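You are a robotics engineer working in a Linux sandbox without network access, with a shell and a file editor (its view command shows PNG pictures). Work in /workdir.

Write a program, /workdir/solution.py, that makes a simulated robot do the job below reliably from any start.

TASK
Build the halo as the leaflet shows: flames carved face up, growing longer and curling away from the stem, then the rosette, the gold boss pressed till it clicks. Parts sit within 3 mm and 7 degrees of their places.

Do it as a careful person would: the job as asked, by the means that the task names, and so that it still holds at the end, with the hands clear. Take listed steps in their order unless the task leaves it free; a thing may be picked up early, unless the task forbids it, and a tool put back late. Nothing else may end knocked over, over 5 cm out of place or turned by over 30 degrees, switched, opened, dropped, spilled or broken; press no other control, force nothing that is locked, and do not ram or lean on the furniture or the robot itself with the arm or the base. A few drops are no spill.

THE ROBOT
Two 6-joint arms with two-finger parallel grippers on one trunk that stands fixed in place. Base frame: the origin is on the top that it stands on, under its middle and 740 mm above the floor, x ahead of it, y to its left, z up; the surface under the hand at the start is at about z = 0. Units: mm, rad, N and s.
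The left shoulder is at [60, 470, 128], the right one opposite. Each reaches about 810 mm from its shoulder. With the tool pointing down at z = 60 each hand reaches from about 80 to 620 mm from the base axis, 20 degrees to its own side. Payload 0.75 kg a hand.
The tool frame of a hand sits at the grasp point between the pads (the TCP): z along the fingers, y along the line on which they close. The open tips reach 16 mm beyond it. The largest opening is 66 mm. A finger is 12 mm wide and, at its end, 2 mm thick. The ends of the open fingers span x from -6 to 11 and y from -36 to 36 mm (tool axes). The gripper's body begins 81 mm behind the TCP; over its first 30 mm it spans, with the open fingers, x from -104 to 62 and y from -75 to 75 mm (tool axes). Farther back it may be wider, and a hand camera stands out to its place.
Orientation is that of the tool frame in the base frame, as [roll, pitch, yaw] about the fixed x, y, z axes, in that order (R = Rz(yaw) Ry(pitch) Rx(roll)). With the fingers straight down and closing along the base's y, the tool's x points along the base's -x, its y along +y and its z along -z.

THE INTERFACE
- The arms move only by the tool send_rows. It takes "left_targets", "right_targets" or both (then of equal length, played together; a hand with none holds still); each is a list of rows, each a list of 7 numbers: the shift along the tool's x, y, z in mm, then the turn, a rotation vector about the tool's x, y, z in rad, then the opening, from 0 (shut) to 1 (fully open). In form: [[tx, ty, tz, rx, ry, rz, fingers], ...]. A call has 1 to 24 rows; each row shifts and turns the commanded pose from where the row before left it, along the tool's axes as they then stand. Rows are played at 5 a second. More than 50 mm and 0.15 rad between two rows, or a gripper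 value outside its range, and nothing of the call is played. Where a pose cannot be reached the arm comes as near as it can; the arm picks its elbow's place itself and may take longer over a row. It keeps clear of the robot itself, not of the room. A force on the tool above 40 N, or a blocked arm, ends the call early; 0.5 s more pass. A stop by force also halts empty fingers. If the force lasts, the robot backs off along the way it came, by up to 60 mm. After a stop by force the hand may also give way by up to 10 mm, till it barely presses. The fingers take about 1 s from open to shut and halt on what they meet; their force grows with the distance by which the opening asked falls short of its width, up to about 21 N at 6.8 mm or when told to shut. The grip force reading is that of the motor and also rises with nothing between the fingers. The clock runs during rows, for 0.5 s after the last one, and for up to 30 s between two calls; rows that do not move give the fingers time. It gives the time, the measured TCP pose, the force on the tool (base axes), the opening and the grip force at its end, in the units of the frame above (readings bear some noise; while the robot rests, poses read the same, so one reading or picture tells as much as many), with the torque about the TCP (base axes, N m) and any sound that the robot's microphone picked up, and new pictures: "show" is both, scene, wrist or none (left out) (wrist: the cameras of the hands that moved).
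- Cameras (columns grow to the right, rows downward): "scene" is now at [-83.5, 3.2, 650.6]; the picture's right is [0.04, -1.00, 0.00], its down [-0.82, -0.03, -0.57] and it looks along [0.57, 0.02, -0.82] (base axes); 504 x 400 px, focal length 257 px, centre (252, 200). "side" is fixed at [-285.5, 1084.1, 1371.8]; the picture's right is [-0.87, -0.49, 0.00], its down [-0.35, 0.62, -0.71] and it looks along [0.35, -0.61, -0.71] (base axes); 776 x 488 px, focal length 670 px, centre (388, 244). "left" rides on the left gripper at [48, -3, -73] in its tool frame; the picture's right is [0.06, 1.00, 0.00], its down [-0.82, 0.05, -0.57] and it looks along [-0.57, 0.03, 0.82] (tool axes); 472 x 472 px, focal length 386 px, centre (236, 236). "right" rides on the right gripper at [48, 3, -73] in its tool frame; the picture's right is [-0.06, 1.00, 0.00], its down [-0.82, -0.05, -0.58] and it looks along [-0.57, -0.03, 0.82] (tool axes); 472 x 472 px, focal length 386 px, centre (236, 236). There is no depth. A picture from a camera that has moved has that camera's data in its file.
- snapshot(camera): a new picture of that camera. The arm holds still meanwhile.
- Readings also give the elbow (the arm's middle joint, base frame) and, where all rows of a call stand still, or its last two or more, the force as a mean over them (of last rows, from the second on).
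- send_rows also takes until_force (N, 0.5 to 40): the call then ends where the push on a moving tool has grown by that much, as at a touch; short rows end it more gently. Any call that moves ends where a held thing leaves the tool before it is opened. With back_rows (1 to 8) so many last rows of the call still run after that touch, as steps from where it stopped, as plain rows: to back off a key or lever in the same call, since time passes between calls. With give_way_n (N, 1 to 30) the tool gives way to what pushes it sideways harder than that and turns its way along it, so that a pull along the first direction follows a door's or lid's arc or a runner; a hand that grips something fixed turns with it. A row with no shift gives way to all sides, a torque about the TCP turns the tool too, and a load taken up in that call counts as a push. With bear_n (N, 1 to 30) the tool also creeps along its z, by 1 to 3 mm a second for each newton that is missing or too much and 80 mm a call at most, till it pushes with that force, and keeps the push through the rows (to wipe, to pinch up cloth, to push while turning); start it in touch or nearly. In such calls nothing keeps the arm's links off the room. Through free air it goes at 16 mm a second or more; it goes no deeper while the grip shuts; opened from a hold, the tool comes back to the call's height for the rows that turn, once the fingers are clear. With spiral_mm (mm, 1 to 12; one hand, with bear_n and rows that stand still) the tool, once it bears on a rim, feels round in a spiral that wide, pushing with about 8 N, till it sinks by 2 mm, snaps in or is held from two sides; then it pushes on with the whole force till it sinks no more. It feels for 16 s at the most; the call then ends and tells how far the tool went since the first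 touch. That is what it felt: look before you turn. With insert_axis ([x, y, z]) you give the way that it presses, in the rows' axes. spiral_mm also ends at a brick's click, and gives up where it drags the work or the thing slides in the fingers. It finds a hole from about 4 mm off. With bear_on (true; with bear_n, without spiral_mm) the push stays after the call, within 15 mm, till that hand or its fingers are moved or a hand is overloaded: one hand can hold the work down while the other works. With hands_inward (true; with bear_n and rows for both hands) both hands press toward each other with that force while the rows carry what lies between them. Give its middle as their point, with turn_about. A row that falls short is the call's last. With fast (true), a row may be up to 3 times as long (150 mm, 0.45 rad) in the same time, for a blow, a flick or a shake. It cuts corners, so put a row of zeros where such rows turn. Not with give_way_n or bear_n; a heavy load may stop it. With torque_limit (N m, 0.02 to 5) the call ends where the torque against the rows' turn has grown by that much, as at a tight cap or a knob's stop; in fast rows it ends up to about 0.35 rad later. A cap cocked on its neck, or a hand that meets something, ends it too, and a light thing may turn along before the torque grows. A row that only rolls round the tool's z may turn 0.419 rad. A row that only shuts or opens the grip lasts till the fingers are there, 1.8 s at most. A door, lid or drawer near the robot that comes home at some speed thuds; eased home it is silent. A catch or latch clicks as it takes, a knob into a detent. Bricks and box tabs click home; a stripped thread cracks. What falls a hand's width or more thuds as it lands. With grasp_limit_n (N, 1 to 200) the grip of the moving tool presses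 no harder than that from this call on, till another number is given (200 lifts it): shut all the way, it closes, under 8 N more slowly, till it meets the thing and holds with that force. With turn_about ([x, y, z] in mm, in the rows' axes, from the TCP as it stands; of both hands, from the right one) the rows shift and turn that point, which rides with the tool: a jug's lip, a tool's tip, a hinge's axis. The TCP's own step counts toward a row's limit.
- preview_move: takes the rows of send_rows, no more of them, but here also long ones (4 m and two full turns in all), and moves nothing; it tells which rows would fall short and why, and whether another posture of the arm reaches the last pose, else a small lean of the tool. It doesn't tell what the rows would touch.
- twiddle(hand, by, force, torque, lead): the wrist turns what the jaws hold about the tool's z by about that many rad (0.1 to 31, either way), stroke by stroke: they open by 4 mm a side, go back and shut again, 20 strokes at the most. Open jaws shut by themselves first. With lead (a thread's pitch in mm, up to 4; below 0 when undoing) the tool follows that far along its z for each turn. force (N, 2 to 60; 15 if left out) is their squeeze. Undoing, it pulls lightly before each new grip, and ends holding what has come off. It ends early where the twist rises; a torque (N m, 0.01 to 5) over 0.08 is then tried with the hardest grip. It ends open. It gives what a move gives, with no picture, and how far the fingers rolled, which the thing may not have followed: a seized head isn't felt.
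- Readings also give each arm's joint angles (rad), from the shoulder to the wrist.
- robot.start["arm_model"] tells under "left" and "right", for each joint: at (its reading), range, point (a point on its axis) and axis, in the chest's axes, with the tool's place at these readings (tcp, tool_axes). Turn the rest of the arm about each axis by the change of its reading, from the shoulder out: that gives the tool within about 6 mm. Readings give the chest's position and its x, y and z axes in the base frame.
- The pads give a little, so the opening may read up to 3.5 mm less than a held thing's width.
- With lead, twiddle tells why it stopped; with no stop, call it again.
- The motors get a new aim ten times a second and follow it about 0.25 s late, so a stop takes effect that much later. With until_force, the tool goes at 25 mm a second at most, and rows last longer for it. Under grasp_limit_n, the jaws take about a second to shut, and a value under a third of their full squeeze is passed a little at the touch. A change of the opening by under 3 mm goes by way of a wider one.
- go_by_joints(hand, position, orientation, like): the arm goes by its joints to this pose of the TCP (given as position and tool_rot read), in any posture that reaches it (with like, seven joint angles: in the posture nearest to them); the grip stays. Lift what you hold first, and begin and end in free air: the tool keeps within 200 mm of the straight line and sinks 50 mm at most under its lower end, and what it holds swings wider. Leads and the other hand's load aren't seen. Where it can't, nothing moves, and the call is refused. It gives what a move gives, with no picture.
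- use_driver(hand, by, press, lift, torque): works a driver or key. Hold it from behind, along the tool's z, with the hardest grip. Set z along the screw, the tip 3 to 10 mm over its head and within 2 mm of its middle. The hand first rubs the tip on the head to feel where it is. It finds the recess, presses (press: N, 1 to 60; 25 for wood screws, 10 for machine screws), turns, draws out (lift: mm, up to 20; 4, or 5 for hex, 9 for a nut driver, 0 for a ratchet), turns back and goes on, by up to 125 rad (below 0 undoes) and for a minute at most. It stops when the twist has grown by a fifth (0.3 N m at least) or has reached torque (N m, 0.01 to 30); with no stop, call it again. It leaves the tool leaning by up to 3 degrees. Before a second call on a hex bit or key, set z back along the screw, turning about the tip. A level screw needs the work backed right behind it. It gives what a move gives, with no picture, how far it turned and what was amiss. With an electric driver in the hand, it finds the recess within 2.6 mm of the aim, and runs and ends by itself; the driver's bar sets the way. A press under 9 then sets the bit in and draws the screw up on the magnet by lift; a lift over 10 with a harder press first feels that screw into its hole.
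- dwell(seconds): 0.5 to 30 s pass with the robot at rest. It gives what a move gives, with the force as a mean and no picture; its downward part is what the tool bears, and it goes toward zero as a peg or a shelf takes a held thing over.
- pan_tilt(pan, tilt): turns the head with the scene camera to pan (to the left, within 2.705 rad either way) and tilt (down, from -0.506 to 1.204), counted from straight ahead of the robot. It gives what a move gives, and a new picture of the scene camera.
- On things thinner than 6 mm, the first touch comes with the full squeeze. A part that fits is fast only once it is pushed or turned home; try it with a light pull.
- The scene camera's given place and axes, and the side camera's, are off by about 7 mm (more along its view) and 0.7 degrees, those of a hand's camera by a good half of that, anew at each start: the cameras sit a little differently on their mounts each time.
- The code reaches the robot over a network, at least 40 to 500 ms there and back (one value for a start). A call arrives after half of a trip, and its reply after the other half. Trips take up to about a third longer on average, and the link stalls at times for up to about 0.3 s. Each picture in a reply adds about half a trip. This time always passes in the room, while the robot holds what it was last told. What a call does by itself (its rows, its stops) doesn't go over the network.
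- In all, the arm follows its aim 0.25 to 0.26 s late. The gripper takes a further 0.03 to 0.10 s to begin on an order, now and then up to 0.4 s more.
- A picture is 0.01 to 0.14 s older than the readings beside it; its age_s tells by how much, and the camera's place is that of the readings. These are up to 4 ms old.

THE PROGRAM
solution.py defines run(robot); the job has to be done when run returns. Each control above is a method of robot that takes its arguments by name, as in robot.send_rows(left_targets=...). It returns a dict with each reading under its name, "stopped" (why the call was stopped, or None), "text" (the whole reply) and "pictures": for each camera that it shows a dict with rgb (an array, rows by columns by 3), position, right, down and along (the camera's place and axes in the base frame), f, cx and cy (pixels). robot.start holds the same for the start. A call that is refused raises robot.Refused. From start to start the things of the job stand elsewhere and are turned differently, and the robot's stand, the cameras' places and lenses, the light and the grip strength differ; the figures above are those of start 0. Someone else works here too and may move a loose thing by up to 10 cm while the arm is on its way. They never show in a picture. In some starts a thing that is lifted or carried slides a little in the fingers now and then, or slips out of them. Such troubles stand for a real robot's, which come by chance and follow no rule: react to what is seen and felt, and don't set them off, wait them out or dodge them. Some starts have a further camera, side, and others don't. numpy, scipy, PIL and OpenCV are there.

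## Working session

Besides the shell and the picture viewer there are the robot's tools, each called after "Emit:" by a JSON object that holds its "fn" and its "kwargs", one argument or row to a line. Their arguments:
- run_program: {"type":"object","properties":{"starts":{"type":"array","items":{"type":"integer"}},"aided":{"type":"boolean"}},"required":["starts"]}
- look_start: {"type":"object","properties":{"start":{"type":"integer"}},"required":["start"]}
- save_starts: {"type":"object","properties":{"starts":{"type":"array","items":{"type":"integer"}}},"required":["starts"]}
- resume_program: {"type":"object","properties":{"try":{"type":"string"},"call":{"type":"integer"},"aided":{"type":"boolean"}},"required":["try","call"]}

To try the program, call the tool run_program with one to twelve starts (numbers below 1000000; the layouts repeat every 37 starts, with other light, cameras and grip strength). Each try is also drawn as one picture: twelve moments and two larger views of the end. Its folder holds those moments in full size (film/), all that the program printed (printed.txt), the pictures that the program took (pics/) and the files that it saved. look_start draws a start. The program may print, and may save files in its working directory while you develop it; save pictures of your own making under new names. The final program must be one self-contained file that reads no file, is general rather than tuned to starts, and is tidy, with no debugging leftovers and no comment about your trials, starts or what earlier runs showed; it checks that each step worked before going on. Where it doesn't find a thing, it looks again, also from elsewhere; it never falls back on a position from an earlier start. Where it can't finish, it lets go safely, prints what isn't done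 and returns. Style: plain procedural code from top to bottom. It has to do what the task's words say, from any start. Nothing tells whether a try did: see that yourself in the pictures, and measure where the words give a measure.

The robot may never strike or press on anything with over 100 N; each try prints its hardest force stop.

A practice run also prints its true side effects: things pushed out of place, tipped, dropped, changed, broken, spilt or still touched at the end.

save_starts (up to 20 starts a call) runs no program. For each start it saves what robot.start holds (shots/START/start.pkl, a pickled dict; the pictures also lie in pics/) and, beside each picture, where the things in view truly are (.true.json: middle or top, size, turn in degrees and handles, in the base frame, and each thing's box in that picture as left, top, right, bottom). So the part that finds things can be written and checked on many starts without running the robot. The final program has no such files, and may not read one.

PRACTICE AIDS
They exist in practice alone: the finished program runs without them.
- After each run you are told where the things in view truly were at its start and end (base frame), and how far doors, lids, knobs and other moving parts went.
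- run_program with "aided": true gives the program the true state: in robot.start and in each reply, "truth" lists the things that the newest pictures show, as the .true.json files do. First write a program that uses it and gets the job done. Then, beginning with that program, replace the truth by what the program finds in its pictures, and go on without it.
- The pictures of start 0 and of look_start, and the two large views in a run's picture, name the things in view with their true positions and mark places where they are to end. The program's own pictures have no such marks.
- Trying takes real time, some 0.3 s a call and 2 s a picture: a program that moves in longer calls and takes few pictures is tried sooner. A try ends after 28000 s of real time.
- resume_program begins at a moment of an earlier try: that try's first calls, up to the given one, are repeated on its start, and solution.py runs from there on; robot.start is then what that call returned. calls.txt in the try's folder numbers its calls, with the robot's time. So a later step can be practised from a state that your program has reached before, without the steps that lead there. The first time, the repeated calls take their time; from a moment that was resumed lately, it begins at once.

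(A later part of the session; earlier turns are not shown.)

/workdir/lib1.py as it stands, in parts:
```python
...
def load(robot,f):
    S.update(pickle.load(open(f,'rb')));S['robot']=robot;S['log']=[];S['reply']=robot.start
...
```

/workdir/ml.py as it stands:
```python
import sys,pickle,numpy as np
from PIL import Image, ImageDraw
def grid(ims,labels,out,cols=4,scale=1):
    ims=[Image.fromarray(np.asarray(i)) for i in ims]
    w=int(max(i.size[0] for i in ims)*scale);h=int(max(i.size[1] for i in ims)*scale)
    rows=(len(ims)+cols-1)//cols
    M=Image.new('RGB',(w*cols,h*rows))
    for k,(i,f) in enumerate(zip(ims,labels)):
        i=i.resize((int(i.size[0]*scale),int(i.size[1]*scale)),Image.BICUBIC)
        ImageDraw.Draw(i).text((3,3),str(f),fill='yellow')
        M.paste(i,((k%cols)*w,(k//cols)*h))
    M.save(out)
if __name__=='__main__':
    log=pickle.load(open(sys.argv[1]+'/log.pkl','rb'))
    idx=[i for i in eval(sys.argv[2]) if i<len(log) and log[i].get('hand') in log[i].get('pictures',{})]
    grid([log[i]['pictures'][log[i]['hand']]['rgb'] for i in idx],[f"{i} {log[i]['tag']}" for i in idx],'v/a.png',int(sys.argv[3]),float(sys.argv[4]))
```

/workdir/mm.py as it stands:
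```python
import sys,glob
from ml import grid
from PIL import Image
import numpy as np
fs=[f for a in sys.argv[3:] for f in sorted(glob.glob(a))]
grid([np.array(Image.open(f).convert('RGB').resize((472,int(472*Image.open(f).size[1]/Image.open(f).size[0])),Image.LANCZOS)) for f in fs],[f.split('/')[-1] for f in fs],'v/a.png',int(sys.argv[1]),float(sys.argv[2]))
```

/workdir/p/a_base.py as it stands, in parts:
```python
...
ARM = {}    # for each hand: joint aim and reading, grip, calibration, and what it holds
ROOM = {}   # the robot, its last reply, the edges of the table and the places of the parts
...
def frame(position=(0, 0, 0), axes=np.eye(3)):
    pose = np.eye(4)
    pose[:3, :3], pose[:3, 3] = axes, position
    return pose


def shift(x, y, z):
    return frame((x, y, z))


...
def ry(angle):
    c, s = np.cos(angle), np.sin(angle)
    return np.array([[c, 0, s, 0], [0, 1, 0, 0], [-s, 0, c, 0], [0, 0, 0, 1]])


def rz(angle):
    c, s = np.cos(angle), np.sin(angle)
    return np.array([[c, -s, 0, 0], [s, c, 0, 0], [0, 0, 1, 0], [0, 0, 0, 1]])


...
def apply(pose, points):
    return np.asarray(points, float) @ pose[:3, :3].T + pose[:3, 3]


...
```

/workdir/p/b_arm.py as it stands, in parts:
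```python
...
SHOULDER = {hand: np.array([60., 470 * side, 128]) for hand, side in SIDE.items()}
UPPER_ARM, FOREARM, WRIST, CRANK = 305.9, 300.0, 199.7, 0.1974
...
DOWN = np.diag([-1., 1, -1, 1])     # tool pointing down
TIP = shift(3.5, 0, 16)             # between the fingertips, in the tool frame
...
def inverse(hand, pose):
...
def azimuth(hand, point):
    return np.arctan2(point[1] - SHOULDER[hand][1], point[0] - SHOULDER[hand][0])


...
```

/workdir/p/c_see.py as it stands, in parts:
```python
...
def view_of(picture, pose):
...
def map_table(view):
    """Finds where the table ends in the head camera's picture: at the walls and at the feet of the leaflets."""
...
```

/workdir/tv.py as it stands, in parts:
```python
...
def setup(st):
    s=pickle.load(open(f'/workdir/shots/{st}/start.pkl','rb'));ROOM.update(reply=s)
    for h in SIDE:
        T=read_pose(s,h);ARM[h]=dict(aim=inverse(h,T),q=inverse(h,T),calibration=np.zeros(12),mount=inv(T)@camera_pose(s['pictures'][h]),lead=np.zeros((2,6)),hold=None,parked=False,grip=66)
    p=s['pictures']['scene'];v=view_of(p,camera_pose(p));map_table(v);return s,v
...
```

View /workdir/start0/pics/000_side.png

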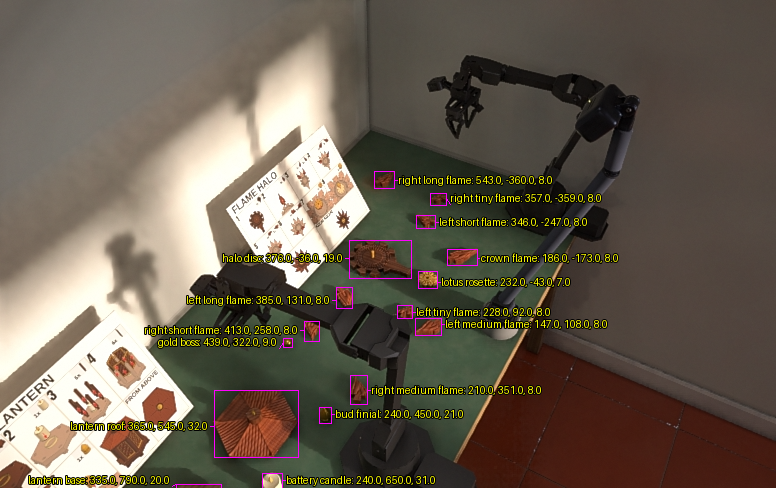

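```bash
cd /workdir && grep -A1 "^[0-9]* l " runs/022_start0/log.txt | grep -v "^--" | sed 's/ run .*//' | cut -c1-150 | head -64
```

```text
1 l t2 [247.4 429.6 215.6] F [7.2, -1.3, 3.6] op 66.1    
    miss [0.9 -0.4 1.6 | -0.0 -0.8 0.2] dq [-3.9 -6.5 -1.1  2.6 -6.2 -7.4] lead [ 1.9 -3.1  4.6 -1.1  8.1  3.4]
2 l t3 [245.5 430.2 214.5] F [2.8, -1.5, 4.2] op 66.1    
3 r t5 [ 246.9 -430.4  215.2] F [6.2, 1.9, 2.8] op 66.1    
13 l t48 [341.1  49.3 138.5] F [-8.4, 11.3, -4.3] op 66.1 P   
    miss [0.8 0.5 -0.7 | 0.2 0.0 0.1] dq [ 1.3  3.3 -3.2  1.6  3.3 -0.7] lead [ -2.2 -10.6  -7.8  -0.7  -1.8   3.9]
14 l t54 [331.2 -32.4  86.9] F [-3.5, 8.9, -0.2] op 66.1 P   
    miss [-1.8 0.6 0.3 | 0.2 -0.0 0.2] dq [-3.2 -3.6  5.8  2.3  1.9 -6.7] lead [  2.3  -6.  -16.8  -2.2   1.1   2.7]
15 l t60 [378.2 -39.2 104.1] F [7.6, -10.5, -0.7] op 66.1 P   
    miss [-1.1 1.5 -2.6 | 0.4 0.0 0.3] dq [-2.2 -3.1 12.   6.5 -5.6 -8.4] lead [  3.7 -32.8  -9.9  -8.   -2.4   4.4]
16 l t67 [388.3  -3.   80.7] F [-6.8, 13.4, -2.3] op 66.1    
17 l t70 [391.7   1.4  80. ] F [-10.9, 19.3, -4.1] op 66.1 P   
    miss [-0.9 -0.7 1.0 | -0.1 0.1 0.1] dq [-0.9 -0.4 -2.9 -2.9  2.4 -1.8] lead [ -0.5 -10.6  -8.1   3.5   0.6   5.8]
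18 l t76 [420.6 -20.4 100.5] F [6.3, -10.0, -2.0] op 66.1 P   
    miss [-1.8 -0.2 -3.0 | 0.3 0.2 0.1] dq [-3.3  2.6  3.4  2.4  0.4 -6. ] lead [  4.7 -38.7  -1.3  -3.1  -8.4  10. ]
19 l t84 [278.4 340.  187.9] F [6.3, -4.2, 3.5] op 66.1    
20 l t87 [245.5 428.6 212.3] F [4.7, -2.2, 1.1] op 66.1    
    miss [-1.0 -1.4 -1.7 | 0.2 0.5 -0.2] dq [-9.5  4.   3.2  1.1  1.6 -6.6] lead [ 12.  -12.8  -0.5  -0.9   0.2   2.6]
26 l t107 [216.5 126.6 164.7] F [-3.4, 9.6, -2.7] op 66.1 P   
    miss [-0.2 -0.4 0.1 | 0.2 -0.1 -0.0] dq [-2.1  3.6 -5.   2.3  4.8 -2.3] lead [ 0.1 -9.6 -6.  -3.6 -1.8  5.1]
27 l t110 [145.3 135.7 163.3] F [3.7, -13.0, 2.6] op 66.1 P   
    miss [0.5 -2.1 -1.3 | -0.1 0.1 -0.2] dq [ 0.5  6.6 -5.1 -0.9 -3.4  3.7] lead [ -2.5 -34.2   8.6  -0.1  -3.8  -0.4]
28 l t114 [373.4 157.  163.8] F [-10.1, 9.9, -3.4] op 66.1 P   
    miss [0.6 -1.9 -0.9 | 0.1 -0.0 -0.3] dq [ -3.2   9.  -12.2   2.1   4.    2.6] lead [  5.7 -17.    1.2  -3.2  -1.    0.4]
29 l t118 [416.4 338.  164.5] F [10.4, -5.6, 0.8] op 66.1 P   
    miss [0.7 -1.5 -0.3 | 0.0 -0.1 -0.1] dq [-3.1  2.7 -3.5  0.2 -1.1 -2.2] lead [  5.6 -32.5   5.9   0.1  -6.7  -2. ]
30 l t121 [189.5 380.5 163.8] F [6.2, -4.3, 1.5] op 66.1 P   
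    miss [0.3 -1.0 -0.8 | 0.2 0.1 -0.3] dq [-6.2  6.4 -1.4  1.6 -1.2 -2.2] lead [  4.2 -18.7   4.9  -2.8   3.3   6.2]
31 l t124 [215.6 464.7 163.7] F [-5.3, -0.9, -4.7] op 66.1 P   
    miss [-0.5 -0.8 -0.9 | -0.1 0.3 -0.2] dq [-2.6  3.3  1.8 -2.1  0.5  1.4] lead [  5.1  -3.  -12.1   2.9   2.3   2. ]
32 l t132 [247.3 429.6 212.4] F [1.5, -0.4, -2.4] op 66.1    
    miss [0.8 -0.4 -1.6 | -0.0 0.1 0.0] dq [-0.3  4.2  2.6 -0.7 -4.9 -0.9] lead [ -1.7 -13.9 -13.6   2.2  -1.7  -3.1]
44 l t169 [229.2  85.3  31.7] F [-0.2, -1.3, 3.3] op 57.2 P   
    miss [-0.4 -1.5 -0.5 | -0.0 0.0 -0.3] dq [-2.1  4.2 -4.9 -0.5  0.7  3.6] lead [ 0.1 -9.9  8.4  2.  -8.7  0.4]
45 l t171 [230.7  85.9   2.7] F [0.5, -2.5, 3.5] op 57.2    
    miss [0.3 -0.7 0.5 | -0.0 0.0 -0.2] dq [ 0.6  0.9 -3.4 -1.2  2.1  5.2] lead [  0.6  -6.6   6.9   2.7 -10.1  -8.6]
46 l t173 [230.9  86.    2.5] F [0.3, -1.0, 6.7] op 36.7    
47 l t176 [230.6  86.9  35.8] F [1.0, -0.6, -6.7] op 36.7 P   
    miss [0.1 0.3 -1.3 | 0.1 0.1 0.0] dq [ 1.1  3.3 -0.4 -1.4  0.2  1.3] lead [ -0.1 -32.9 -10.6   1.7   2.8  -3.3]
48 l t179 [293.4 187.1  60.8] F [5.8, -9.4, -0.7] op 36.7 P   
    miss [-0.2 0.0 -1.0 | -0.0 -0.1 -0.1] dq [-0.9  0.2  3.5  1.1 -5.1  0.8] lead [  3.4 -24.2   0.    0.4  -2.9  -3.8]
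49 l t182 [297.  186.1   2.2] F [1.1, -2.2, 6.9] op 36.7    
    miss [0.2 0.2 -0.3 | -0.1 -0.3 -0.0] dq [-0.9 -2.2  4.5  3.8 -7.1 -3.2] lead [ 2.1 -2.1 -2.2 -2.3 -0.9  0.5]
50 l t184 [296.7 186.2   1.5] F [0.5, -1.1, 3.7] op 47.4    
51 l t186 [296.4 186.9  47.2] F [2.0, -3.8, -4.4] op 47.4    
    miss [-0.4 0.8 0.7 | 0.1 0.2 0.3] dq [ 1.2 -1.3 -0.8 -1.3  5.6 -3.1] lead [ -0.3 -24.3 -10.2   2.7  -2.6  -1.9]
52 l t190 [245.9 429.1 212.5] F [0.0, -0.2, -5.9] op 47.4    
    miss [-0.6 -0.9 -1.5 | 0.1 0.5 0.2] dq [-4.2  4.6  2.  -0.8  1.9 -8.3] lead [  6.7 -12.9 -12.1   1.7   1.1   4.3]
65 l t228 [130.5  20.8  86.5] F [-0.1, 10.0, -1.4] op 65.6 P   
    miss [-0.3 1.8 -0.4 | 0.2 0.3 -0.1] dq [ 1.9 -3.1  5.6 -5.1  0.8  5.2] lead [ -2.5  -2.9 -16.6   5.9   2.2  -9.2]
66 l t234 [176.2 -23.6 106.4] F [-2.6, 9.7, -1.2] op 65.6 P   
    miss [-0.5 -0.9 0.5 | -0.2 0.1 0.2] dq [-0.9 -0.4 -0.2 -2.3 -3.  -3.6] lead [  2.3  -7.2 -10.8   0.8  -4.3  -0.4]
67 l t242 [198.   12.1  87.3] F [-2.0, 11.4, -2.4] op 65.6    
68 l t245 [202.8  15.7  84.4] F [-0.5, -2.0, 2.0] op 65.6 P   
    miss [0.2 -2.2 0.2 | -0.1 0.1 0.0] dq [  0.2   7.7 -14.4  -2.1   5.8   0.6] lead [ -1.6 -15.8   3.4   2.8  -3.8   3.4]
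69 l t252 [230.8 -34.5  94.9] F [-4.3, 11.2, -0.6] op 65.6 P   
    miss [0.5 -1.0 -0.3 | -0.0 0.2 0.1] dq [ 1.8  5.8 -9.4 -3.7  4.1  0.1] lead [  0.4 -15.7  -0.8   2.2 -11.4   3.9]
70 l t260 [238.2 315.4 182.9] F [5.4, -6.0, 1.7] op 65.6    
71 l t264 [246.5 429.3 211.1] F [0.7, -0.2, -5.9] op 65.6    
    miss [0.0 -0.7 -2.9 | 0.2 0.4 -0.1] dq [-5.5  5.3  6.5  1.7 -4.9 -3.9] lead [  8.  -13.6 -17.2  -0.6   7.9  -0.1]
103 l t383 [218.  464.6 163.9] F [0.8, -0.5, 2.1] op 65.6 P   
    miss [1.5 -0.8 -0.7 | -0.3 0.2 -0.1] dq [ 1.4  8.9 -3.4 -4.5 -1.7  4.5] lead [ 1.1 -7.6  6.9  6.   3.8 -0.5]
104 l t385 [247.3 428.8 211.9] F [-0.7, 0.6, -4.0] op 65.6    
    miss [0.8 -1.2 -2.1 | -0.2 0.5 -0.2] dq [ 0.5  8.3  1.7 -5.1 -2.9  4.3] lead [ -2.5 -18.  -12.7   6.6  -3.7  -8.3]
```

```bash
cd /workdir && ls runs/022_start0/pics | head -5; cat runs/022_start0/pics/*right.json | head -c 700; echo; python3 - <<'E'
from tv import *
for st in (0,5,6,11,24,30):
    s,v=setup(st);print(st,ROOM['right wall'])
W=[]
for st in range(37):
    s,v=setup(st);W.append(ROOM['right wall'])
print(W)
print(s['arm_model']['right']);print(s['right_elbow'],s['right_joint angles'],ARM['right']['q']*1000)
# elbow at the stops
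for tip in ([227,-356.3,144.4],[222.9,-375.5,198.5],[228.5,-357.2,152],[192.9,-374.6,162.1],[223.9,-346.1,194.6],[221.6,-402.5,201.9],[216.1,-335.2,194.9],[176.3,-374.5,159.2],[125.7,-292.6,176.2],[230.8,-333.1,185.1]):
  o=[]
  for tilt in (0,.3):
    q=inverse('right',frame(tip)@rz(azimuth('right',tip))@DOWN@ry(tilt)@inv(TIP))
    o.append(((frame(SHOULDER['right'])@rz(q[0])@ry(q[1]+CRANK)@shift(0,0,UPPER_ARM))[:3,3],np.degrees(q[:3])))
  print(tip,o)
E
```

```text
000_left.json
000_left.png
000_right.json
000_right.png
000_scene.json
{"position": [281.5, -424.3, 313.8], "right": [0.058, 0.9983, -0.0041], "down": [0.8227, -0.0455, 0.5666], "along": [0.5655, -0.0363, -0.8239], "f": 386.5, "cx": 236.0, "cy": 236.0, "age_s": 0.116}{"position": [343.2, -116.9, 246.0], "right": [-0.7431, 0.6692, -0.0063], "down": [0.5807, 0.6495, 0.4909], "along": [0.3325, 0.3611, -0.8713], "f": 386.5, "cx": 236.0, "cy": 236.0, "age_s": 0.11}{"position": [430.1, -152.2, 166.8], "right": [-0.9541, -0.2994, 0.0018], "down": [-0.2242, 0.7186, 0.6582], "along": [-0.1983, 0.6276, -0.7529], "f": 386.5, "cx": 236.0, "cy": 236.0, "age_s": 0.106}{"position": [431.0, -29.5, 203.6], "right": [0.1373, -0.9904, 0.015], "down": [-0.9526, -0.1279, 0.276], "a
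0 -585.0
5 -567.0
6 -588.0
11 -549.0
24 -570.0
30 -573.0
[np.float64(-585.0), np.float64(-567.0), np.float64(-594.0), np.float64(-567.0), np.float64(-564.0), np.float64(-567.0), np.float64(-588.0), np.float64(-573.0), np.float64(-555.0), np.float64(-594.0), np.float64(-576.0), np.float64(-549.0), np.float64(-642.0), np.float64(-573.0), np.float64(-558.0), np.float64(-597.0), np.float64(-582.0), np.float64(-582.0), np.float64(-597.0), np.float64(-582.0), np.float64(-636.0), np.float64(-600.0), np.float64(-576.0), np.float64(-588.0), np.float64(-570.0), np.float64(-576.0), np.float64(-588.0), np.float64(-576.0), np.float64(-570.0), np.float64(-564.0), np.float64(-573.0), np.float64(-561.0), np.float64(-588.0), np.float64(-579.0), np.float64(-615.0), np.float64(-720.0), np.float64(-558.0)]
{'at': [0.35011, -0.14067, 0.0, 1.48213, -0.00209, 1.8141, 0.34645], 'range': [[-3.05433, 3.05433], [-1.81514, 1.22173], [0.0, 0.0], [0.03491, 3.10669], [-3.05433, 3.05433], [-1.8326, 2.19911], [-3.05433, 3.05433]], 'point': [[60.0, -470.0, -48.0], [60.0, -470.0, 0.0], [60.0, -470.0, 0.0], [75.9, -464.2, 305.4], [258.8, -397.4, 350.9], [350.3, -364.0, 373.6], [349.0, -364.7, 268.9]], 'axis': [[0.0, 0.0, 1.0], [-0.343, 0.9393, 0.0], [0.0, 0.0, 0.0], [-0.343, 0.9393, 0.0], [0.9148, 0.334, 0.2273], [-0.3425, 0.9395, -0.002], [-0.0124, -0.0067, -0.9999]], 'slides': [False, False, False, False, False, False, False], 'tcp': [347.9, -365.3, 173.9], 'tool_axes': [[-0.9999, -0.0024, 0.0117], [-0.0025, 1.0, -0.0066], [-0.0116, -0.0067, -0.9999]]}
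[74.5, -463.3, 431.6] [0.351, -0.141, 0.0, 1.482, -0.002, 1.813, 0.346] [ 350.  -141.6 1483.6   -2.2 1813.2  345.8]
[227, -356.3, 144.4] [(array([ -12.9, -519.7,  420.9]), array([ 34.2, -28.1, 129.8])), (array([  44.4, -480.6,  433.3]), array([ 34.2, -14.9, 121.1]))]
[222.9, -375.5, 198.5] [(array([ -33.6, -524.3,  414.1]), array([ 30.1, -32. , 122. ])), (array([  22.5, -491.7,  430.8]), array([ 30.1, -19.5, 114.7]))]
[228.5, -357.2, 152] [(array([ -14. , -519.5,  420.7]), array([ 33.8, -28.2, 128.4])), (array([  43.1, -481.3,  433.2]), array([ 33.8, -15.1, 119.8]))]
[192.9, -374.6, 162.1] [(array([ -47. , -546.8,  404.1]), array([ 35.7, -36.8, 131.8])), (array([   8.6, -506.9,  427.3]), array([ 35.7, -23.2, 124.8]))]
[223.9, -346.1, 194.6] [(array([ -12.5, -524.8,  420.1]), array([ 37.1, -28.6, 120.5])), (array([  39.6, -485.4,  432.8]), array([ 37.1, -16.1, 112.5]))]
[221.6, -402.5, 201.9] [(array([ -51.9, -516.7,  408.8]), array([ 22.7, -34.7, 123. ])), (array([   7.4, -492. ,  428.5]), array([ 22.7, -22. , 116.2]))]
[216.1, -335.2, 194.9] [(array([  -8.2, -528.9,  420.3]), array([ 40.8, -28.4, 120.3])), (array([  41.2, -486.2,  432.9]), array([ 40.8, -16. , 112.3]))]
[176.3, -374.5, 159.2] [(array([ -52.2, -562.1,  397.3]), array([ 39.4, -39.6, 133.9])), (array([   1. , -518.5,  424.2]), array([ 39.4, -25.8, 127.3]))]
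[125.7, -292.6, 176.2] [(array([  23. , -569.8,  414.8]), array([ 69.7, -31.7, 126. ])), (array([  46.3, -507.1,  431.3]), array([ 69.7, -18.7, 118.3]))]
[230.8, -333.1, 185.1] [(array([   0.2, -518. ,  424.1]), array([ 38.7, -25.8, 120.3])), (array([  51.5, -476.8,  433.7]), array([ 38.7, -13.3, 111.7]))]
```

```bash
cd /workdir && cat > t12.py <<'E'
from tv import *
import json,glob,re
from PIL import Image
def campose(j): return frame(j['position'],np.array([j['right'],j['down'],j['along']]).T)
for st in (0,5,6,11):
    d=f'runs/022_start{st}';s,v=setup(st)
    log=[l for l in open(d+'/log.txt') if re.match(r'\d+ r .* P ',l)]
    fs=sorted(glob.glob(d+'/pics/*right.json'))[1:]
    fs=[f for f in fs];print(st,len(log),len(fs))
    sc=sorted(glob.glob(d+'/pics/*scene.json'))[1:4]
    for f in sc:
        j=json.load(open(f));j['rgb']=np.array(Image.open(f[:-4]+'png').convert('RGB'));map_table(view_of(j,campose(j)));print('  wall',ROOM['right wall'],ROOM['back wall'],[int(np.interp(y,*ROOM['foot'])) for y in range(-400,500,50)])
    R=[]
    for l,f in zip(log,fs):
        q=inverse('right',campose(json.load(open(f)))@inv(ARM['right']['mount']))
        c=apply(frame(SHOULDER['right'])@rz(q[0])@ry(q[1]),[(-18,-42,315),(0,0,300)])
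        R.append((c[0,1].round(),c[0,0].round(),c[1,1].round(),np.degrees(q[:2]).round().tolist(),'STOP' in l,l.split()[0]))
    for r in sorted(R)[:8]: print('   ',*r)
E
python3 t12.py; sed -n '/^10[3-4] l/,/^133 l/p' runs/022_start0/log.txt | grep -A1 "^[0-9]* [lr] " | cut -c1-160 | grep -A1 " l \|STOP" | head -30
```

```text
0 42 42
  wall -585.0 753.0 [750, 750, 750, 753, 534, 534, 534, 534, 534, 534, 537, 537, 537, 753, 753, 753, 753, 753]
  wall -588.0 753.0 [750, 750, 750, 753, 534, 534, 534, 534, 534, 534, 537, 537, 537, 753, 753, 753, 753, 753]
  wall -588.0 753.0 [750, 750, 750, 753, 534, 534, 534, 534, 534, 534, 537, 537, 537, 753, 753, 753, 753, 753]
    -596.0 -48.0 -548.0 [35.0, -27.0] True 91
    -596.0 -44.0 -548.0 [36.0, -27.0] True 99
    -596.0 -33.0 -549.0 [38.0, -25.0] False 106
    -595.0 -54.0 -547.0 [33.0, -28.0] True 98
    -595.0 -49.0 -548.0 [34.0, -27.0] True 105
    -571.0 66.0 -536.0 [69.0, -14.0] False 109
    -560.0 53.0 -520.0 [58.0, -11.0] False 116
    -553.0 61.0 -514.0 [60.0, -10.0] False 85
5 80 80
  wall -567.0 711.0 [705, 705, 705, 705, 504, 504, 504, 504, 504, 504, 504, 504, 504, 710, 708, 711, 711, 711]
  wall -567.0 711.0 [705, 705, 705, 705, 504, 504, 504, 504, 504, 504, 504, 504, 504, 710, 708, 711, 711, 711]
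  wall -549.0 711.0 [705, 705, 705, 705, 504, 504, 504, 504, 504, 504, 504, 504, 504, 710, 708, 711, 711, 711]
    -556.0 -36.0 -508.0 [23.0, -19.0] False 22
    -552.0 -31.0 -505.0 [22.0, -18.0] False 165
    -551.0 -26.0 -504.0 [22.0, -17.0] False 162
    -485.0 100.0 -448.0 [57.0, 5.0] False 40
    -483.0 108.0 -442.0 [43.0, 8.0] False 23
    -450.0 159.0 -409.0 [36.0, 20.0] False 242
    -450.0 159.0 -409.0 [36.0, 20.0] False 245
    -434.0 114.0 -409.0 [74.0, 12.0] False 25
6 36 36
  wall -588.0 759.0 [756, 756, 756, 591, 516, 513, 513, 513, 513, 513, 513, 513, 513, 759, 756, 756, 756, 756]
  wall -588.0 756.0 [756, 756, 756, 591, 516, 513, 513, 513, 513, 513, 513, 513, 513, 756, 756, 756, 756, 756]
  wall -489.0 759.0 [753, 756, 756, 591, 516, 513, 513, 513, 513, 513, 513, 513, 513, 759, 756, 756, 756, 756]
    -598.0 -32.0 -551.0 [39.0, -25.0] True 23
    -575.0 85.0 -546.0 [80.0, -15.0] False 25
    -502.0 115.0 -458.0 [11.0, 12.0] False 22
    -498.0 121.0 -454.0 [14.0, 13.0] False 92
    -498.0 122.0 -454.0 [14.0, 13.0] False 89
    -487.0 100.0 -448.0 [52.0, 5.0] False 40
    -485.0 178.0 -442.0 [13.0, 24.0] False 143
    -485.0 181.0 -441.0 [13.0, 24.0] False 151
11 20 20
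  wall -549.0 732.0 [717, 717, 717, 717, 504, 504, 504, 507, 507, 507, 507, 510, 510, 732, 729, 729, 730, 732]
  wall -549.0 732.0 [714, 717, 717, 717, 504, 504, 504, 504, 507, 507, 510, 510, 510, 732, 729, 729, 730, 732]
  wall -549.0 732.0 [714, 717, 717, 717, 504, 504, 504, 507, 507, 507, 510, 510, 510, 732, 729, 729, 729, 732]
    -596.0 -45.0 -548.0 [35.0, -27.0] True 23
    -595.0 -35.0 -547.0 [37.0, -25.0] False 38
    -586.0 -94.0 -539.0 [25.0, -33.0] True 37
    -574.0 63.0 -538.0 [68.0, -14.0] False 41
    -528.0 -0.0 -483.0 [14.0, -10.0] False 39
    -513.0 -43.0 -471.0 [1.0, -16.0] False 22
    -498.0 92.0 -455.0 [40.0, 4.0] False 42
    -497.0 164.0 -454.0 [8.0, 22.0] False 40
103 l t383 [218.  464.6 163.9] F [0.8, -0.5, 2.1] op 65.6 P   
    miss [1.5 -0.8 -0.7 | -0.3 0.2 -0.1] dq [ 1.4  8.9 -3.4 -4.5 -1.7  4.5] lead [ 1.1 -7.6  6.9  6.   3.8 -0.5] run [178 116 104  13  69 227]
--
104 l t385 [247.3 428.8 211.9] F [-0.7, 0.6, -4.0] op 65.6    
    miss [0.8 -1.2 -2.1 | -0.2 0.5 -0.2] dq [ 0.5  8.3  1.7 -5.1 -2.9  4.3] lead [ -2.5 -18.  -12.7   6.6  -3.7  -8.3] run [-173 -126 -114   10  -61 -227]
105 r t387 [ 221.4 -372.2  193.5] F [3.9, 2.4, -0.1] op 65.4 P  STOP stopped in row 7 (right hand): the arm was blocked; the commanded pose is now the measured 
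    miss [44.1 -113.8 29.8 | 5.7 -10.9 -37.7] dq [-483.2 -336.5  165.8  -34.8  -26.   184.6] lead [0. 0. 0. 0. 0. 0.] run [ 862  411 -162   42   32 -218]
--
113 r t414 [ 228.5 -357.2  152. ] F [-1.0, -2.7, 1.6] op 56.6   STOP stopped in row 13 (right hand): the arm was blocked (upper arm on something outside); the c
    miss [-18.0 72.8 -62.0 | -0.1 0.7 42.6] dq [ 384.4   65.7  163.2    0.3 -217.2 -358.8] lead [0. 0. 0. 0. 0. 0.] run [-831    1 -227   -4  654  947]
--
132 l t474 [342.5 228.6 104.8] F [-6.5, 6.7, -1.6] op 56.6    
133 l t478 [389.8 121.2  25. ] F [2.0, -0.5, 3.5] op 56.6 P   
```

```bash
cd /workdir && grep "^##\|STOP" runs/022_start5/log.txt | grep -v "saved\|TRUE" | sed 's/ flame//g' | cut -c1-120 | awk '{k=$3; if(k==p && k=="sweep"){n++; if(n>2) next} else n=0; p=k; print}' | head -90; python3 mm.py 3 0.9 shots/{11,12,20,35}/pics/000_scene.png $(ls runs/022_start6/pics/*scene.png | sed -n 4p) $(ls runs/022_start11/pics/*scene.png | sed -n 2p)
```

```text
26 r t106 [ 216.1 -335.2  194.9] F [-1.3, -6.1, -2.6] op 66.1   STOP stopped in row 11 (right hand): the arm was blocked
## 33 site [200.0 0.0 0.0 | 0.0 0.0 162.0]
## 35 pick right tiny right [16.0 1.2 18.5 | 0.0 0.0 0.0]
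## 39 put right tiny right [247.6 -197.6 0.0 | 0.0 0.0 55.8]
## 45 pick disc right [1.8 3.0 36.0 | 0.0 0.0 60.0]
## 49 put disc right [200.0 0.0 0.0 | 0.0 0.0 162.0]
## 73 pick crown right [16.0 0.0 18.5 | 0.0 0.0 0.0]
## 78 insert crown right
## 85 insert crown right
## 86 put crown right [477.2 -130.8 0.0 | -0.0 -0.0 -166.8]
## 93 pick crown right [16.0 0.0 18.5 | 0.0 0.0 0.0]
## 98 insert crown right
## 106 insert crown right
## 107 put crown right [475.9 -129.6 0.0 | -0.0 -0.0 -165.5]
## 114 pick crown right [16.0 0.0 18.5 | 0.0 0.0 0.0]
## 119 insert crown right
## 126 straighten [-2.6 -0.1 0.0 | 0.0 0.0 1.0]
## 129 seated crown 167 0.98 [0.4 0.1 -2.1 | 0.5 1.3 1.0]
## 132 pick left long left [16.0 -1.2 18.5 | 0.0 0.0 0.0]
## 136 insert left long left
## 150 straighten [-2.5 0.6 0.0 | 0.0 0.0 1.3]
## 153 seated left long 188 0.99 [-0.2 0.2 3.8 | 0.9 2.2 0.2]
## 156 pressed left long [-0.1 -3.5 0.4 | -1.3 -0.4 -0.2]
## 158 seated left long 179 0.98 [-0.1 0.5 -0.3 | 1.6 -0.9 -0.5]
## 161 pick right long right [16.0 1.2 18.5 | 0.0 0.0 0.0]
## 165 insert right long right
## 174 straighten [-1.5 -2.9 0.0 | 0.0 0.0 -0.3]
## 177 seated right long 172 0.92 [-0.5 -0.1 -0.7 | -0.5 1.5 -0.2]
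## 180 pick left medium left [9.0 -1.2 18.5 | 0.0 0.0 180.0]
## 184 put left medium left [354.0 271.6 0.0 | 0.0 0.0 7.3]
## 192 pick left medium left [16.0 -1.2 18.5 | 0.0 0.0 0.0]
## 196 insert left medium left
## 205 straighten [-4.2 1.9 0.0 | 0.0 0.0 2.6]
## 208 seated left medium 135 0.95 [-0.2 0.3 3.4 | 1.0 -0.3 1.4]
## 211 pressed left medium [-0.1 -1.0 0.5 | -0.7 -0.2 -0.0]
## 213 seated left medium 137 0.96 [-0.3 0.2 1.5 | 0.7 1.4 0.7]
## 216 pressed left medium [-0.3 -1.6 0.4 | -1.5 -0.3 0.1]
## 218 seated left medium 135 0.94 [-0.3 0.3 1.0 | 1.3 0.8 -0.2]
## 221 pick right medium right [16.0 1.2 18.5 | 0.0 0.0 0.0]
## 225 insert right medium right
## 236 straighten [1.3 2.4 0.0 | 0.0 0.0 1.6]
## 239 seated right medium 135 0.98 [-0.4 -0.2 -0.1 | -0.5 1.1 -1.5]
## 241 pick left short right [16.0 -1.2 18.5 | 0.0 0.0 0.0]
## 245 insert left short right
## 258 straighten [1.7 -7.4 0.0 | 0.0 0.0 -1.5]
## 261 seated left short 152 0.98 [-0.3 0.2 -0.1 | -1.0 2.0 0.1]
## 263 pick right short left [9.0 1.2 18.5 | 0.0 0.0 180.0]
## 267 put right short left [277.8 189.2 0.0 | 0.0 0.0 -10.5]
## 275 pick right short left [16.0 1.2 18.5 | 0.0 0.0 0.0]
## 279 insert right short left
## 290 insert right short left
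## 291 put right short left [277.5 190.3 0.0 | 0.0 0.0 -10.8]
## 297 halo moved [28.9 199.2 0.0 | 0.0 0.0 -65.9]
## 303 nudge right short left [ -0. -40.   0.]
## 309 halo moved [14.6 -30.2 0.0 | 0.0 0.0 -2.9]
## 311 made out right short [288.2 159.0 -5.7 | -5.4 -9.6 -11.8]
## 322 END real 847 s cpu 120 s
```

View /workdir/v/a.png

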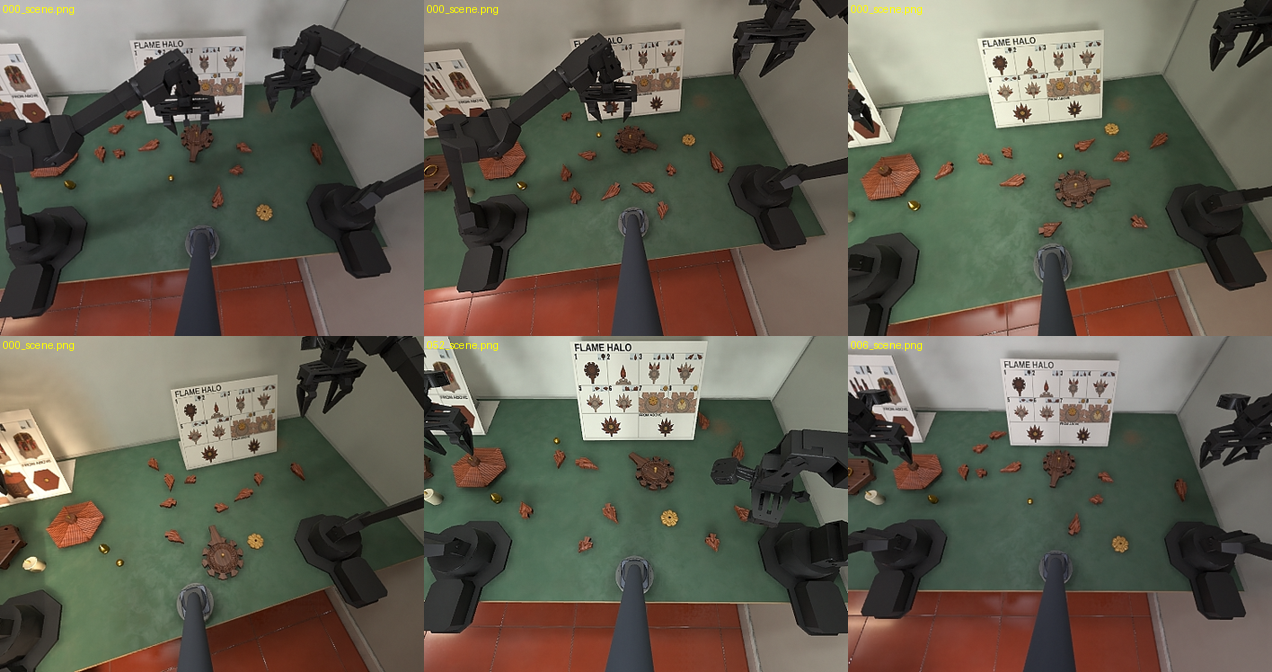

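```bash
cd /workdir && sed -n '/^## 279 insert/,/^## 297/p' runs/022_start5/log.txt | grep -v miss | cut -c1-140; grep "^##.*insert\|off" runs/022_start5/log.txt | sed 's/bias.*grasp/G/' | head -24; python3 mm.py 4 0.62 runs/022_start5/v{280,283,284,285,286,287,288,290,291,292}.jpg
```

```text
## 279 insert right short flame left
280 l t981 [236.9  76.3  58.3] F [-3.0, 6.8, -0.8] op 38.5 P   
   hold 141 0.96 [0.5 0.3 -0.6 | 1.0 -0.3 0.1] vs grasp [3.2 1.2 0.7 | 0.4 1.2 0.0]
   halo 170 0.95 [2.4 0.6 -0.1 | -0.0 -0.1 0.3] [195.5 9.5 -0.1 | 0.1 -0.0 163.8]
281 l t983 [234.4  70.4  22.9] F [1.2, -2.4, 4.1] op 38.5    
282 l t987 [235.   70.8  20.9] F [-1.8, 1.2, -0.9] op 38.5    
   off 0 [-1.8 1.7 18.9 | -0.2 0.1 -0.4] bias [1.2 0.2 0.3 | 0.0 0.0 0.1] grasp [3.2 1.2 0.7 | 0.4 1.2 0.0]
283 l t990 [236.3  71.3  20.6] F [0.5, -1.1, 1.5] op 38.5 P   
   hold 101 0.98 [0.1 -0.3 0.1 | 0.9 0.7 0.7] vs grasp [3.3 0.9 0.8 | 1.4 1.9 0.7]
   halo 102 0.96 [-0.2 0.1 -0.3 | 0.1 0.0 0.0] [195.7 9.4 -0.3 | -0.0 0.1 163.9]
   off 1 [-0.1 -0.1 18.9 | 0.6 0.9 0.5] bias [1.1 0.3 0.6 | 0.2 -0.3 -0.0] grasp [3.3 0.9 0.8 | 1.4 1.9 0.7]
284 l t996 [237.5  69.4  16.9] F [-0.3, 0.0, 4.1] op 38.5 P   
   hold 81 0.98 [-0.0 -0.0 0.0 | 0.5 0.3 0.1] vs grasp [3.3 0.9 0.8 | 1.8 2.2 0.8]
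   halo 82 0.98 [-0.0 0.0 -0.2 | 0.0 0.0 0.1] [195.7 9.4 -0.2 | -0.0 0.0 163.9]
   off 2 [-1.0 -1.7 15.2 | -0.2 0.4 -0.5] bias [0.8 0.8 0.6 | 0.2 -0.3 -0.0] grasp [3.3 0.9 0.8 | 1.8 2.2 0.8]
285 l t1000 [236.8  68.8  15.5] F [4.3, -9.1, 4.5] op 38.3 P   
   hold 80 1.0 [0.8 0.2 -0.6 | -0.8 4.1 -2.2] vs grasp [4.1 1.2 0.2 | 1.0 6.3 -1.3]
   halo 73 0.95 [0.2 0.3 -0.1 | 0.0 -0.0 -0.0] [195.4 9.1 -0.1 | 0.0 -0.0 163.9]
   off 3 [-0.8 -1.0 13.4 | -1.6 4.1 -2.9] bias [0.7 1.2 0.6 | 0.2 -0.3 -0.0] grasp [4.1 1.2 0.2 | 1.0 6.3 -1.3]
286 l t1004 [236.4  71.6  15.6] F [-1.4, 3.7, 5.6] op 38.3 P   
   hold 83 0.99 [-1.6 0.2 2.0 | 1.2 2.4 -0.4] vs grasp [2.7 1.4 2.3 | 2.2 8.6 -1.8]
   halo 60 0.98 [-0.2 0.1 -0.0 | -0.0 -0.0 -0.1] [195.5 8.9 -0.0 | 0.0 -0.0 163.8]
   off 4 [-0.3 0.4 14.8 | 0.5 2.4 -0.8] bias [0.7 1.2 0.6 | 0.2 -0.3 -0.0] grasp [2.7 1.4 2.3 | 2.2 8.6 -1.8]
287 l t1008 [237.5  71.7  15. ] F [0.5, 1.1, 2.7] op 38.3 P   
   hold 86 0.98 [0.1 -0.2 -0.1 | 0.5 0.1 0.5] vs grasp [2.8 1.2 2.2 | 2.7 8.7 -1.3]
   halo 58 0.97 [0.4 -0.1 -0.1 | 0.0 -0.0 0.1] [195.2 9.1 -0.1 | 0.0 0.0 164.0]
   off 5 [0.6 -1.2 13.3 | -0.1 0.2 0.3] bias [0.4 1.1 0.6 | 0.2 -0.3 -0.0] grasp [2.8 1.2 2.2 | 2.7 8.7 -1.3]
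288 l t1012 [236.5  69.   13. ] F [-0.3, -1.0, 2.8] op 38.3 P   
   hold 76 0.97 [-1.7 -0.3 1.3 | -0.4 -0.1 -0.1] vs grasp [1.3 0.9 3.7 | 2.3 8.6 -1.4]
   halo 55 0.98 [1.0 3.1 0.1 | -0.0 -0.0 -0.8] [193.4 6.5 0.1 | 0.0 -0.0 163.1]
   off 6 [-0.9 -0.9 12.7 | -1.3 0.3 0.7] bias [0.4 1.1 0.6 | 0.2 -0.3 -0.0] grasp [1.3 0.9 3.7 | 2.3 8.6 -1.4]
289 l t1016 [235.7  69.8  10.6] F [-0.6, 0.8, 4.2] op 38.3 P   
   hold 74 0.94 [-1.6 0.0 1.5 | 0.3 0.8 -0.4] vs grasp [-0.1 0.9 5.5 | 2.5 9.4 -1.8]
   halo 55 1.0 [0.8 -0.7 -0.1 | 0.0 0.0 -0.0] [192.8 7.3 -0.1 | -0.0 0.0 163.1]
   off 7 [-2.5 -0.7 12.1 | -0.5 1.0 -0.3] bias [0.4 1.1 0.6 | 0.2 -0.3 -0.0] grasp [-0.1 0.9 5.5 | 2.5 9.4 -1.8]
290 l t1018 [233.7  71.8  24. ] F [0.5, -1.1, -8.9] op 38.3    
## 290 insert right short flame left
291 l t1021 [233.9  73.6  55.6] F [3.7, -9.7, -4.1] op 38.3 P   
   hold 115 0.79 [2.1 0.5 -1.5 | -1.6 -0.3 -0.7] vs grasp [1.7 1.4 3.6 | 0.9 9.1 -2.4]
   halo 24 0.12 [-8.3 -4.2 0.0 | 0.0 0.0 1.7] [201.9 9.0 0.0 | -0.0 0.0 164.8]
## 291 put right short flame left [277.5 190.3 0.0 | 0.0 0.0 -10.8]
292 l t1026 [286.4 188.7  55.9] F [5.8, -7.8, -5.2] op 38.3 P   
   hold 115 0.68 [0.5 -0.1 -0.5 | -0.5 0.0 0.0] vs grasp [2.2 1.3 3.1 | 0.3 9.1 -2.4]
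293 l t1029 [288.1 189.8   4.7] F [-0.4, 2.7, 15.9] op 38.2    
294 l t1031 [287.5 185.1   4.6] F [-1.5, 1.1, 12.2] op 48.1    
295 l t1034 [285.8 187.6  45.5] F [0.0, 1.0, -6.4] op 48.5    
296 l t1037 [244.3 430.7 207.8] F [0.2, -0.4, -5.6] op 48.5    
297 head
   head sees halo [28.9 199.2 0.0 | 0.0 0.0 -65.9]
## 297 halo moved [28.9 199.2 0.0 | 0.0 0.0 -65.9]
## 78 insert crown flame right
   off 0 [0.2 -1.1 22.5 | -0.5 0.1 -0.0] G [0.8 0.7 2.0 | -0.9 0.5 0.4]
   off 1 [0.8 -3.4 21.2 | 0.0 -0.2 0.2] G [0.6 0.9 2.4 | -0.3 0.2 0.6]
   off 2 [0.4 -2.4 15.0 | 1.3 6.3 0.1] G [1.2 1.0 4.3 | 1.7 6.3 0.9]
   off 3 [-0.3 -2.1 16.9 | -1.9 13.6 1.9] G [-0.5 0.1 10.2 | 0.4 19.8 3.1]
## 85 insert crown flame right
## 98 insert crown flame right
   off 0 [1.2 1.0 21.0 | -0.3 -0.1 -0.2] G [0.7 0.8 1.5 | -0.8 0.5 0.1]
   off 1 [0.8 -3.0 21.7 | -0.1 -0.1 0.4] G [0.5 1.0 1.9 | -0.1 0.2 0.3]
   off 2 [-0.5 -1.6 14.4 | 0.2 1.3 -0.3] G [1.1 1.2 1.8 | 0.6 1.0 0.1]
   off 3 [0.8 -1.3 15.1 | 0.4 13.2 1.1] G [0.6 0.8 6.4 | 1.3 14.1 1.5]
   off 4 [1.9 -0.3 14.0 | -0.1 11.5 1.8] G [1.8 0.2 10.3 | 1.2 25.4 3.0]
## 106 insert crown flame right
## 119 insert crown flame right
   off 0 [0.6 -0.5 21.0 | -0.3 -0.1 0.0] G [-1.0 1.1 2.3 | -0.8 0.7 -0.1]
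   off 1 [0.2 -0.5 21.4 | -0.8 0.9 -0.6] G [-1.4 1.6 3.2 | -1.5 1.4 -0.6]
   off 2 [1.0 0.2 13.7 | 2.2 0.8 1.1] G [-0.6 1.6 3.0 | 1.1 2.1 -0.4]
   off 3 [0.8 0.4 3.0 | 1.2 3.7 -0.5] G [-0.6 1.8 4.0 | 1.4 5.7 -0.7]
   off 4 [1.4 0.3 -0.1 | 0.2 0.1 -0.1] G [-0.5 1.9 4.2 | 1.8 6.0 -0.7]
## 136 insert left long flame left
   off 0 [1.6 0.8 22.3 | 0.5 -0.2 -0.4] G [0.5 1.2 1.3 | 0.7 0.2 0.6]
   off 1 [-0.4 0.1 22.3 | 0.1 -0.2 0.2] G [0.4 1.2 1.6 | 0.2 0.0 0.7]
   off 2 [-2.6 2.2 14.5 | 2.7 -0.5 0.6] G [0.6 1.5 0.7 | 2.2 -0.7 1.1]
   off 3 [-1.9 -1.3 15.9 | -0.0 1.3 0.2] G [0.4 1.3 1.3 | 1.6 0.3 1.2]
```

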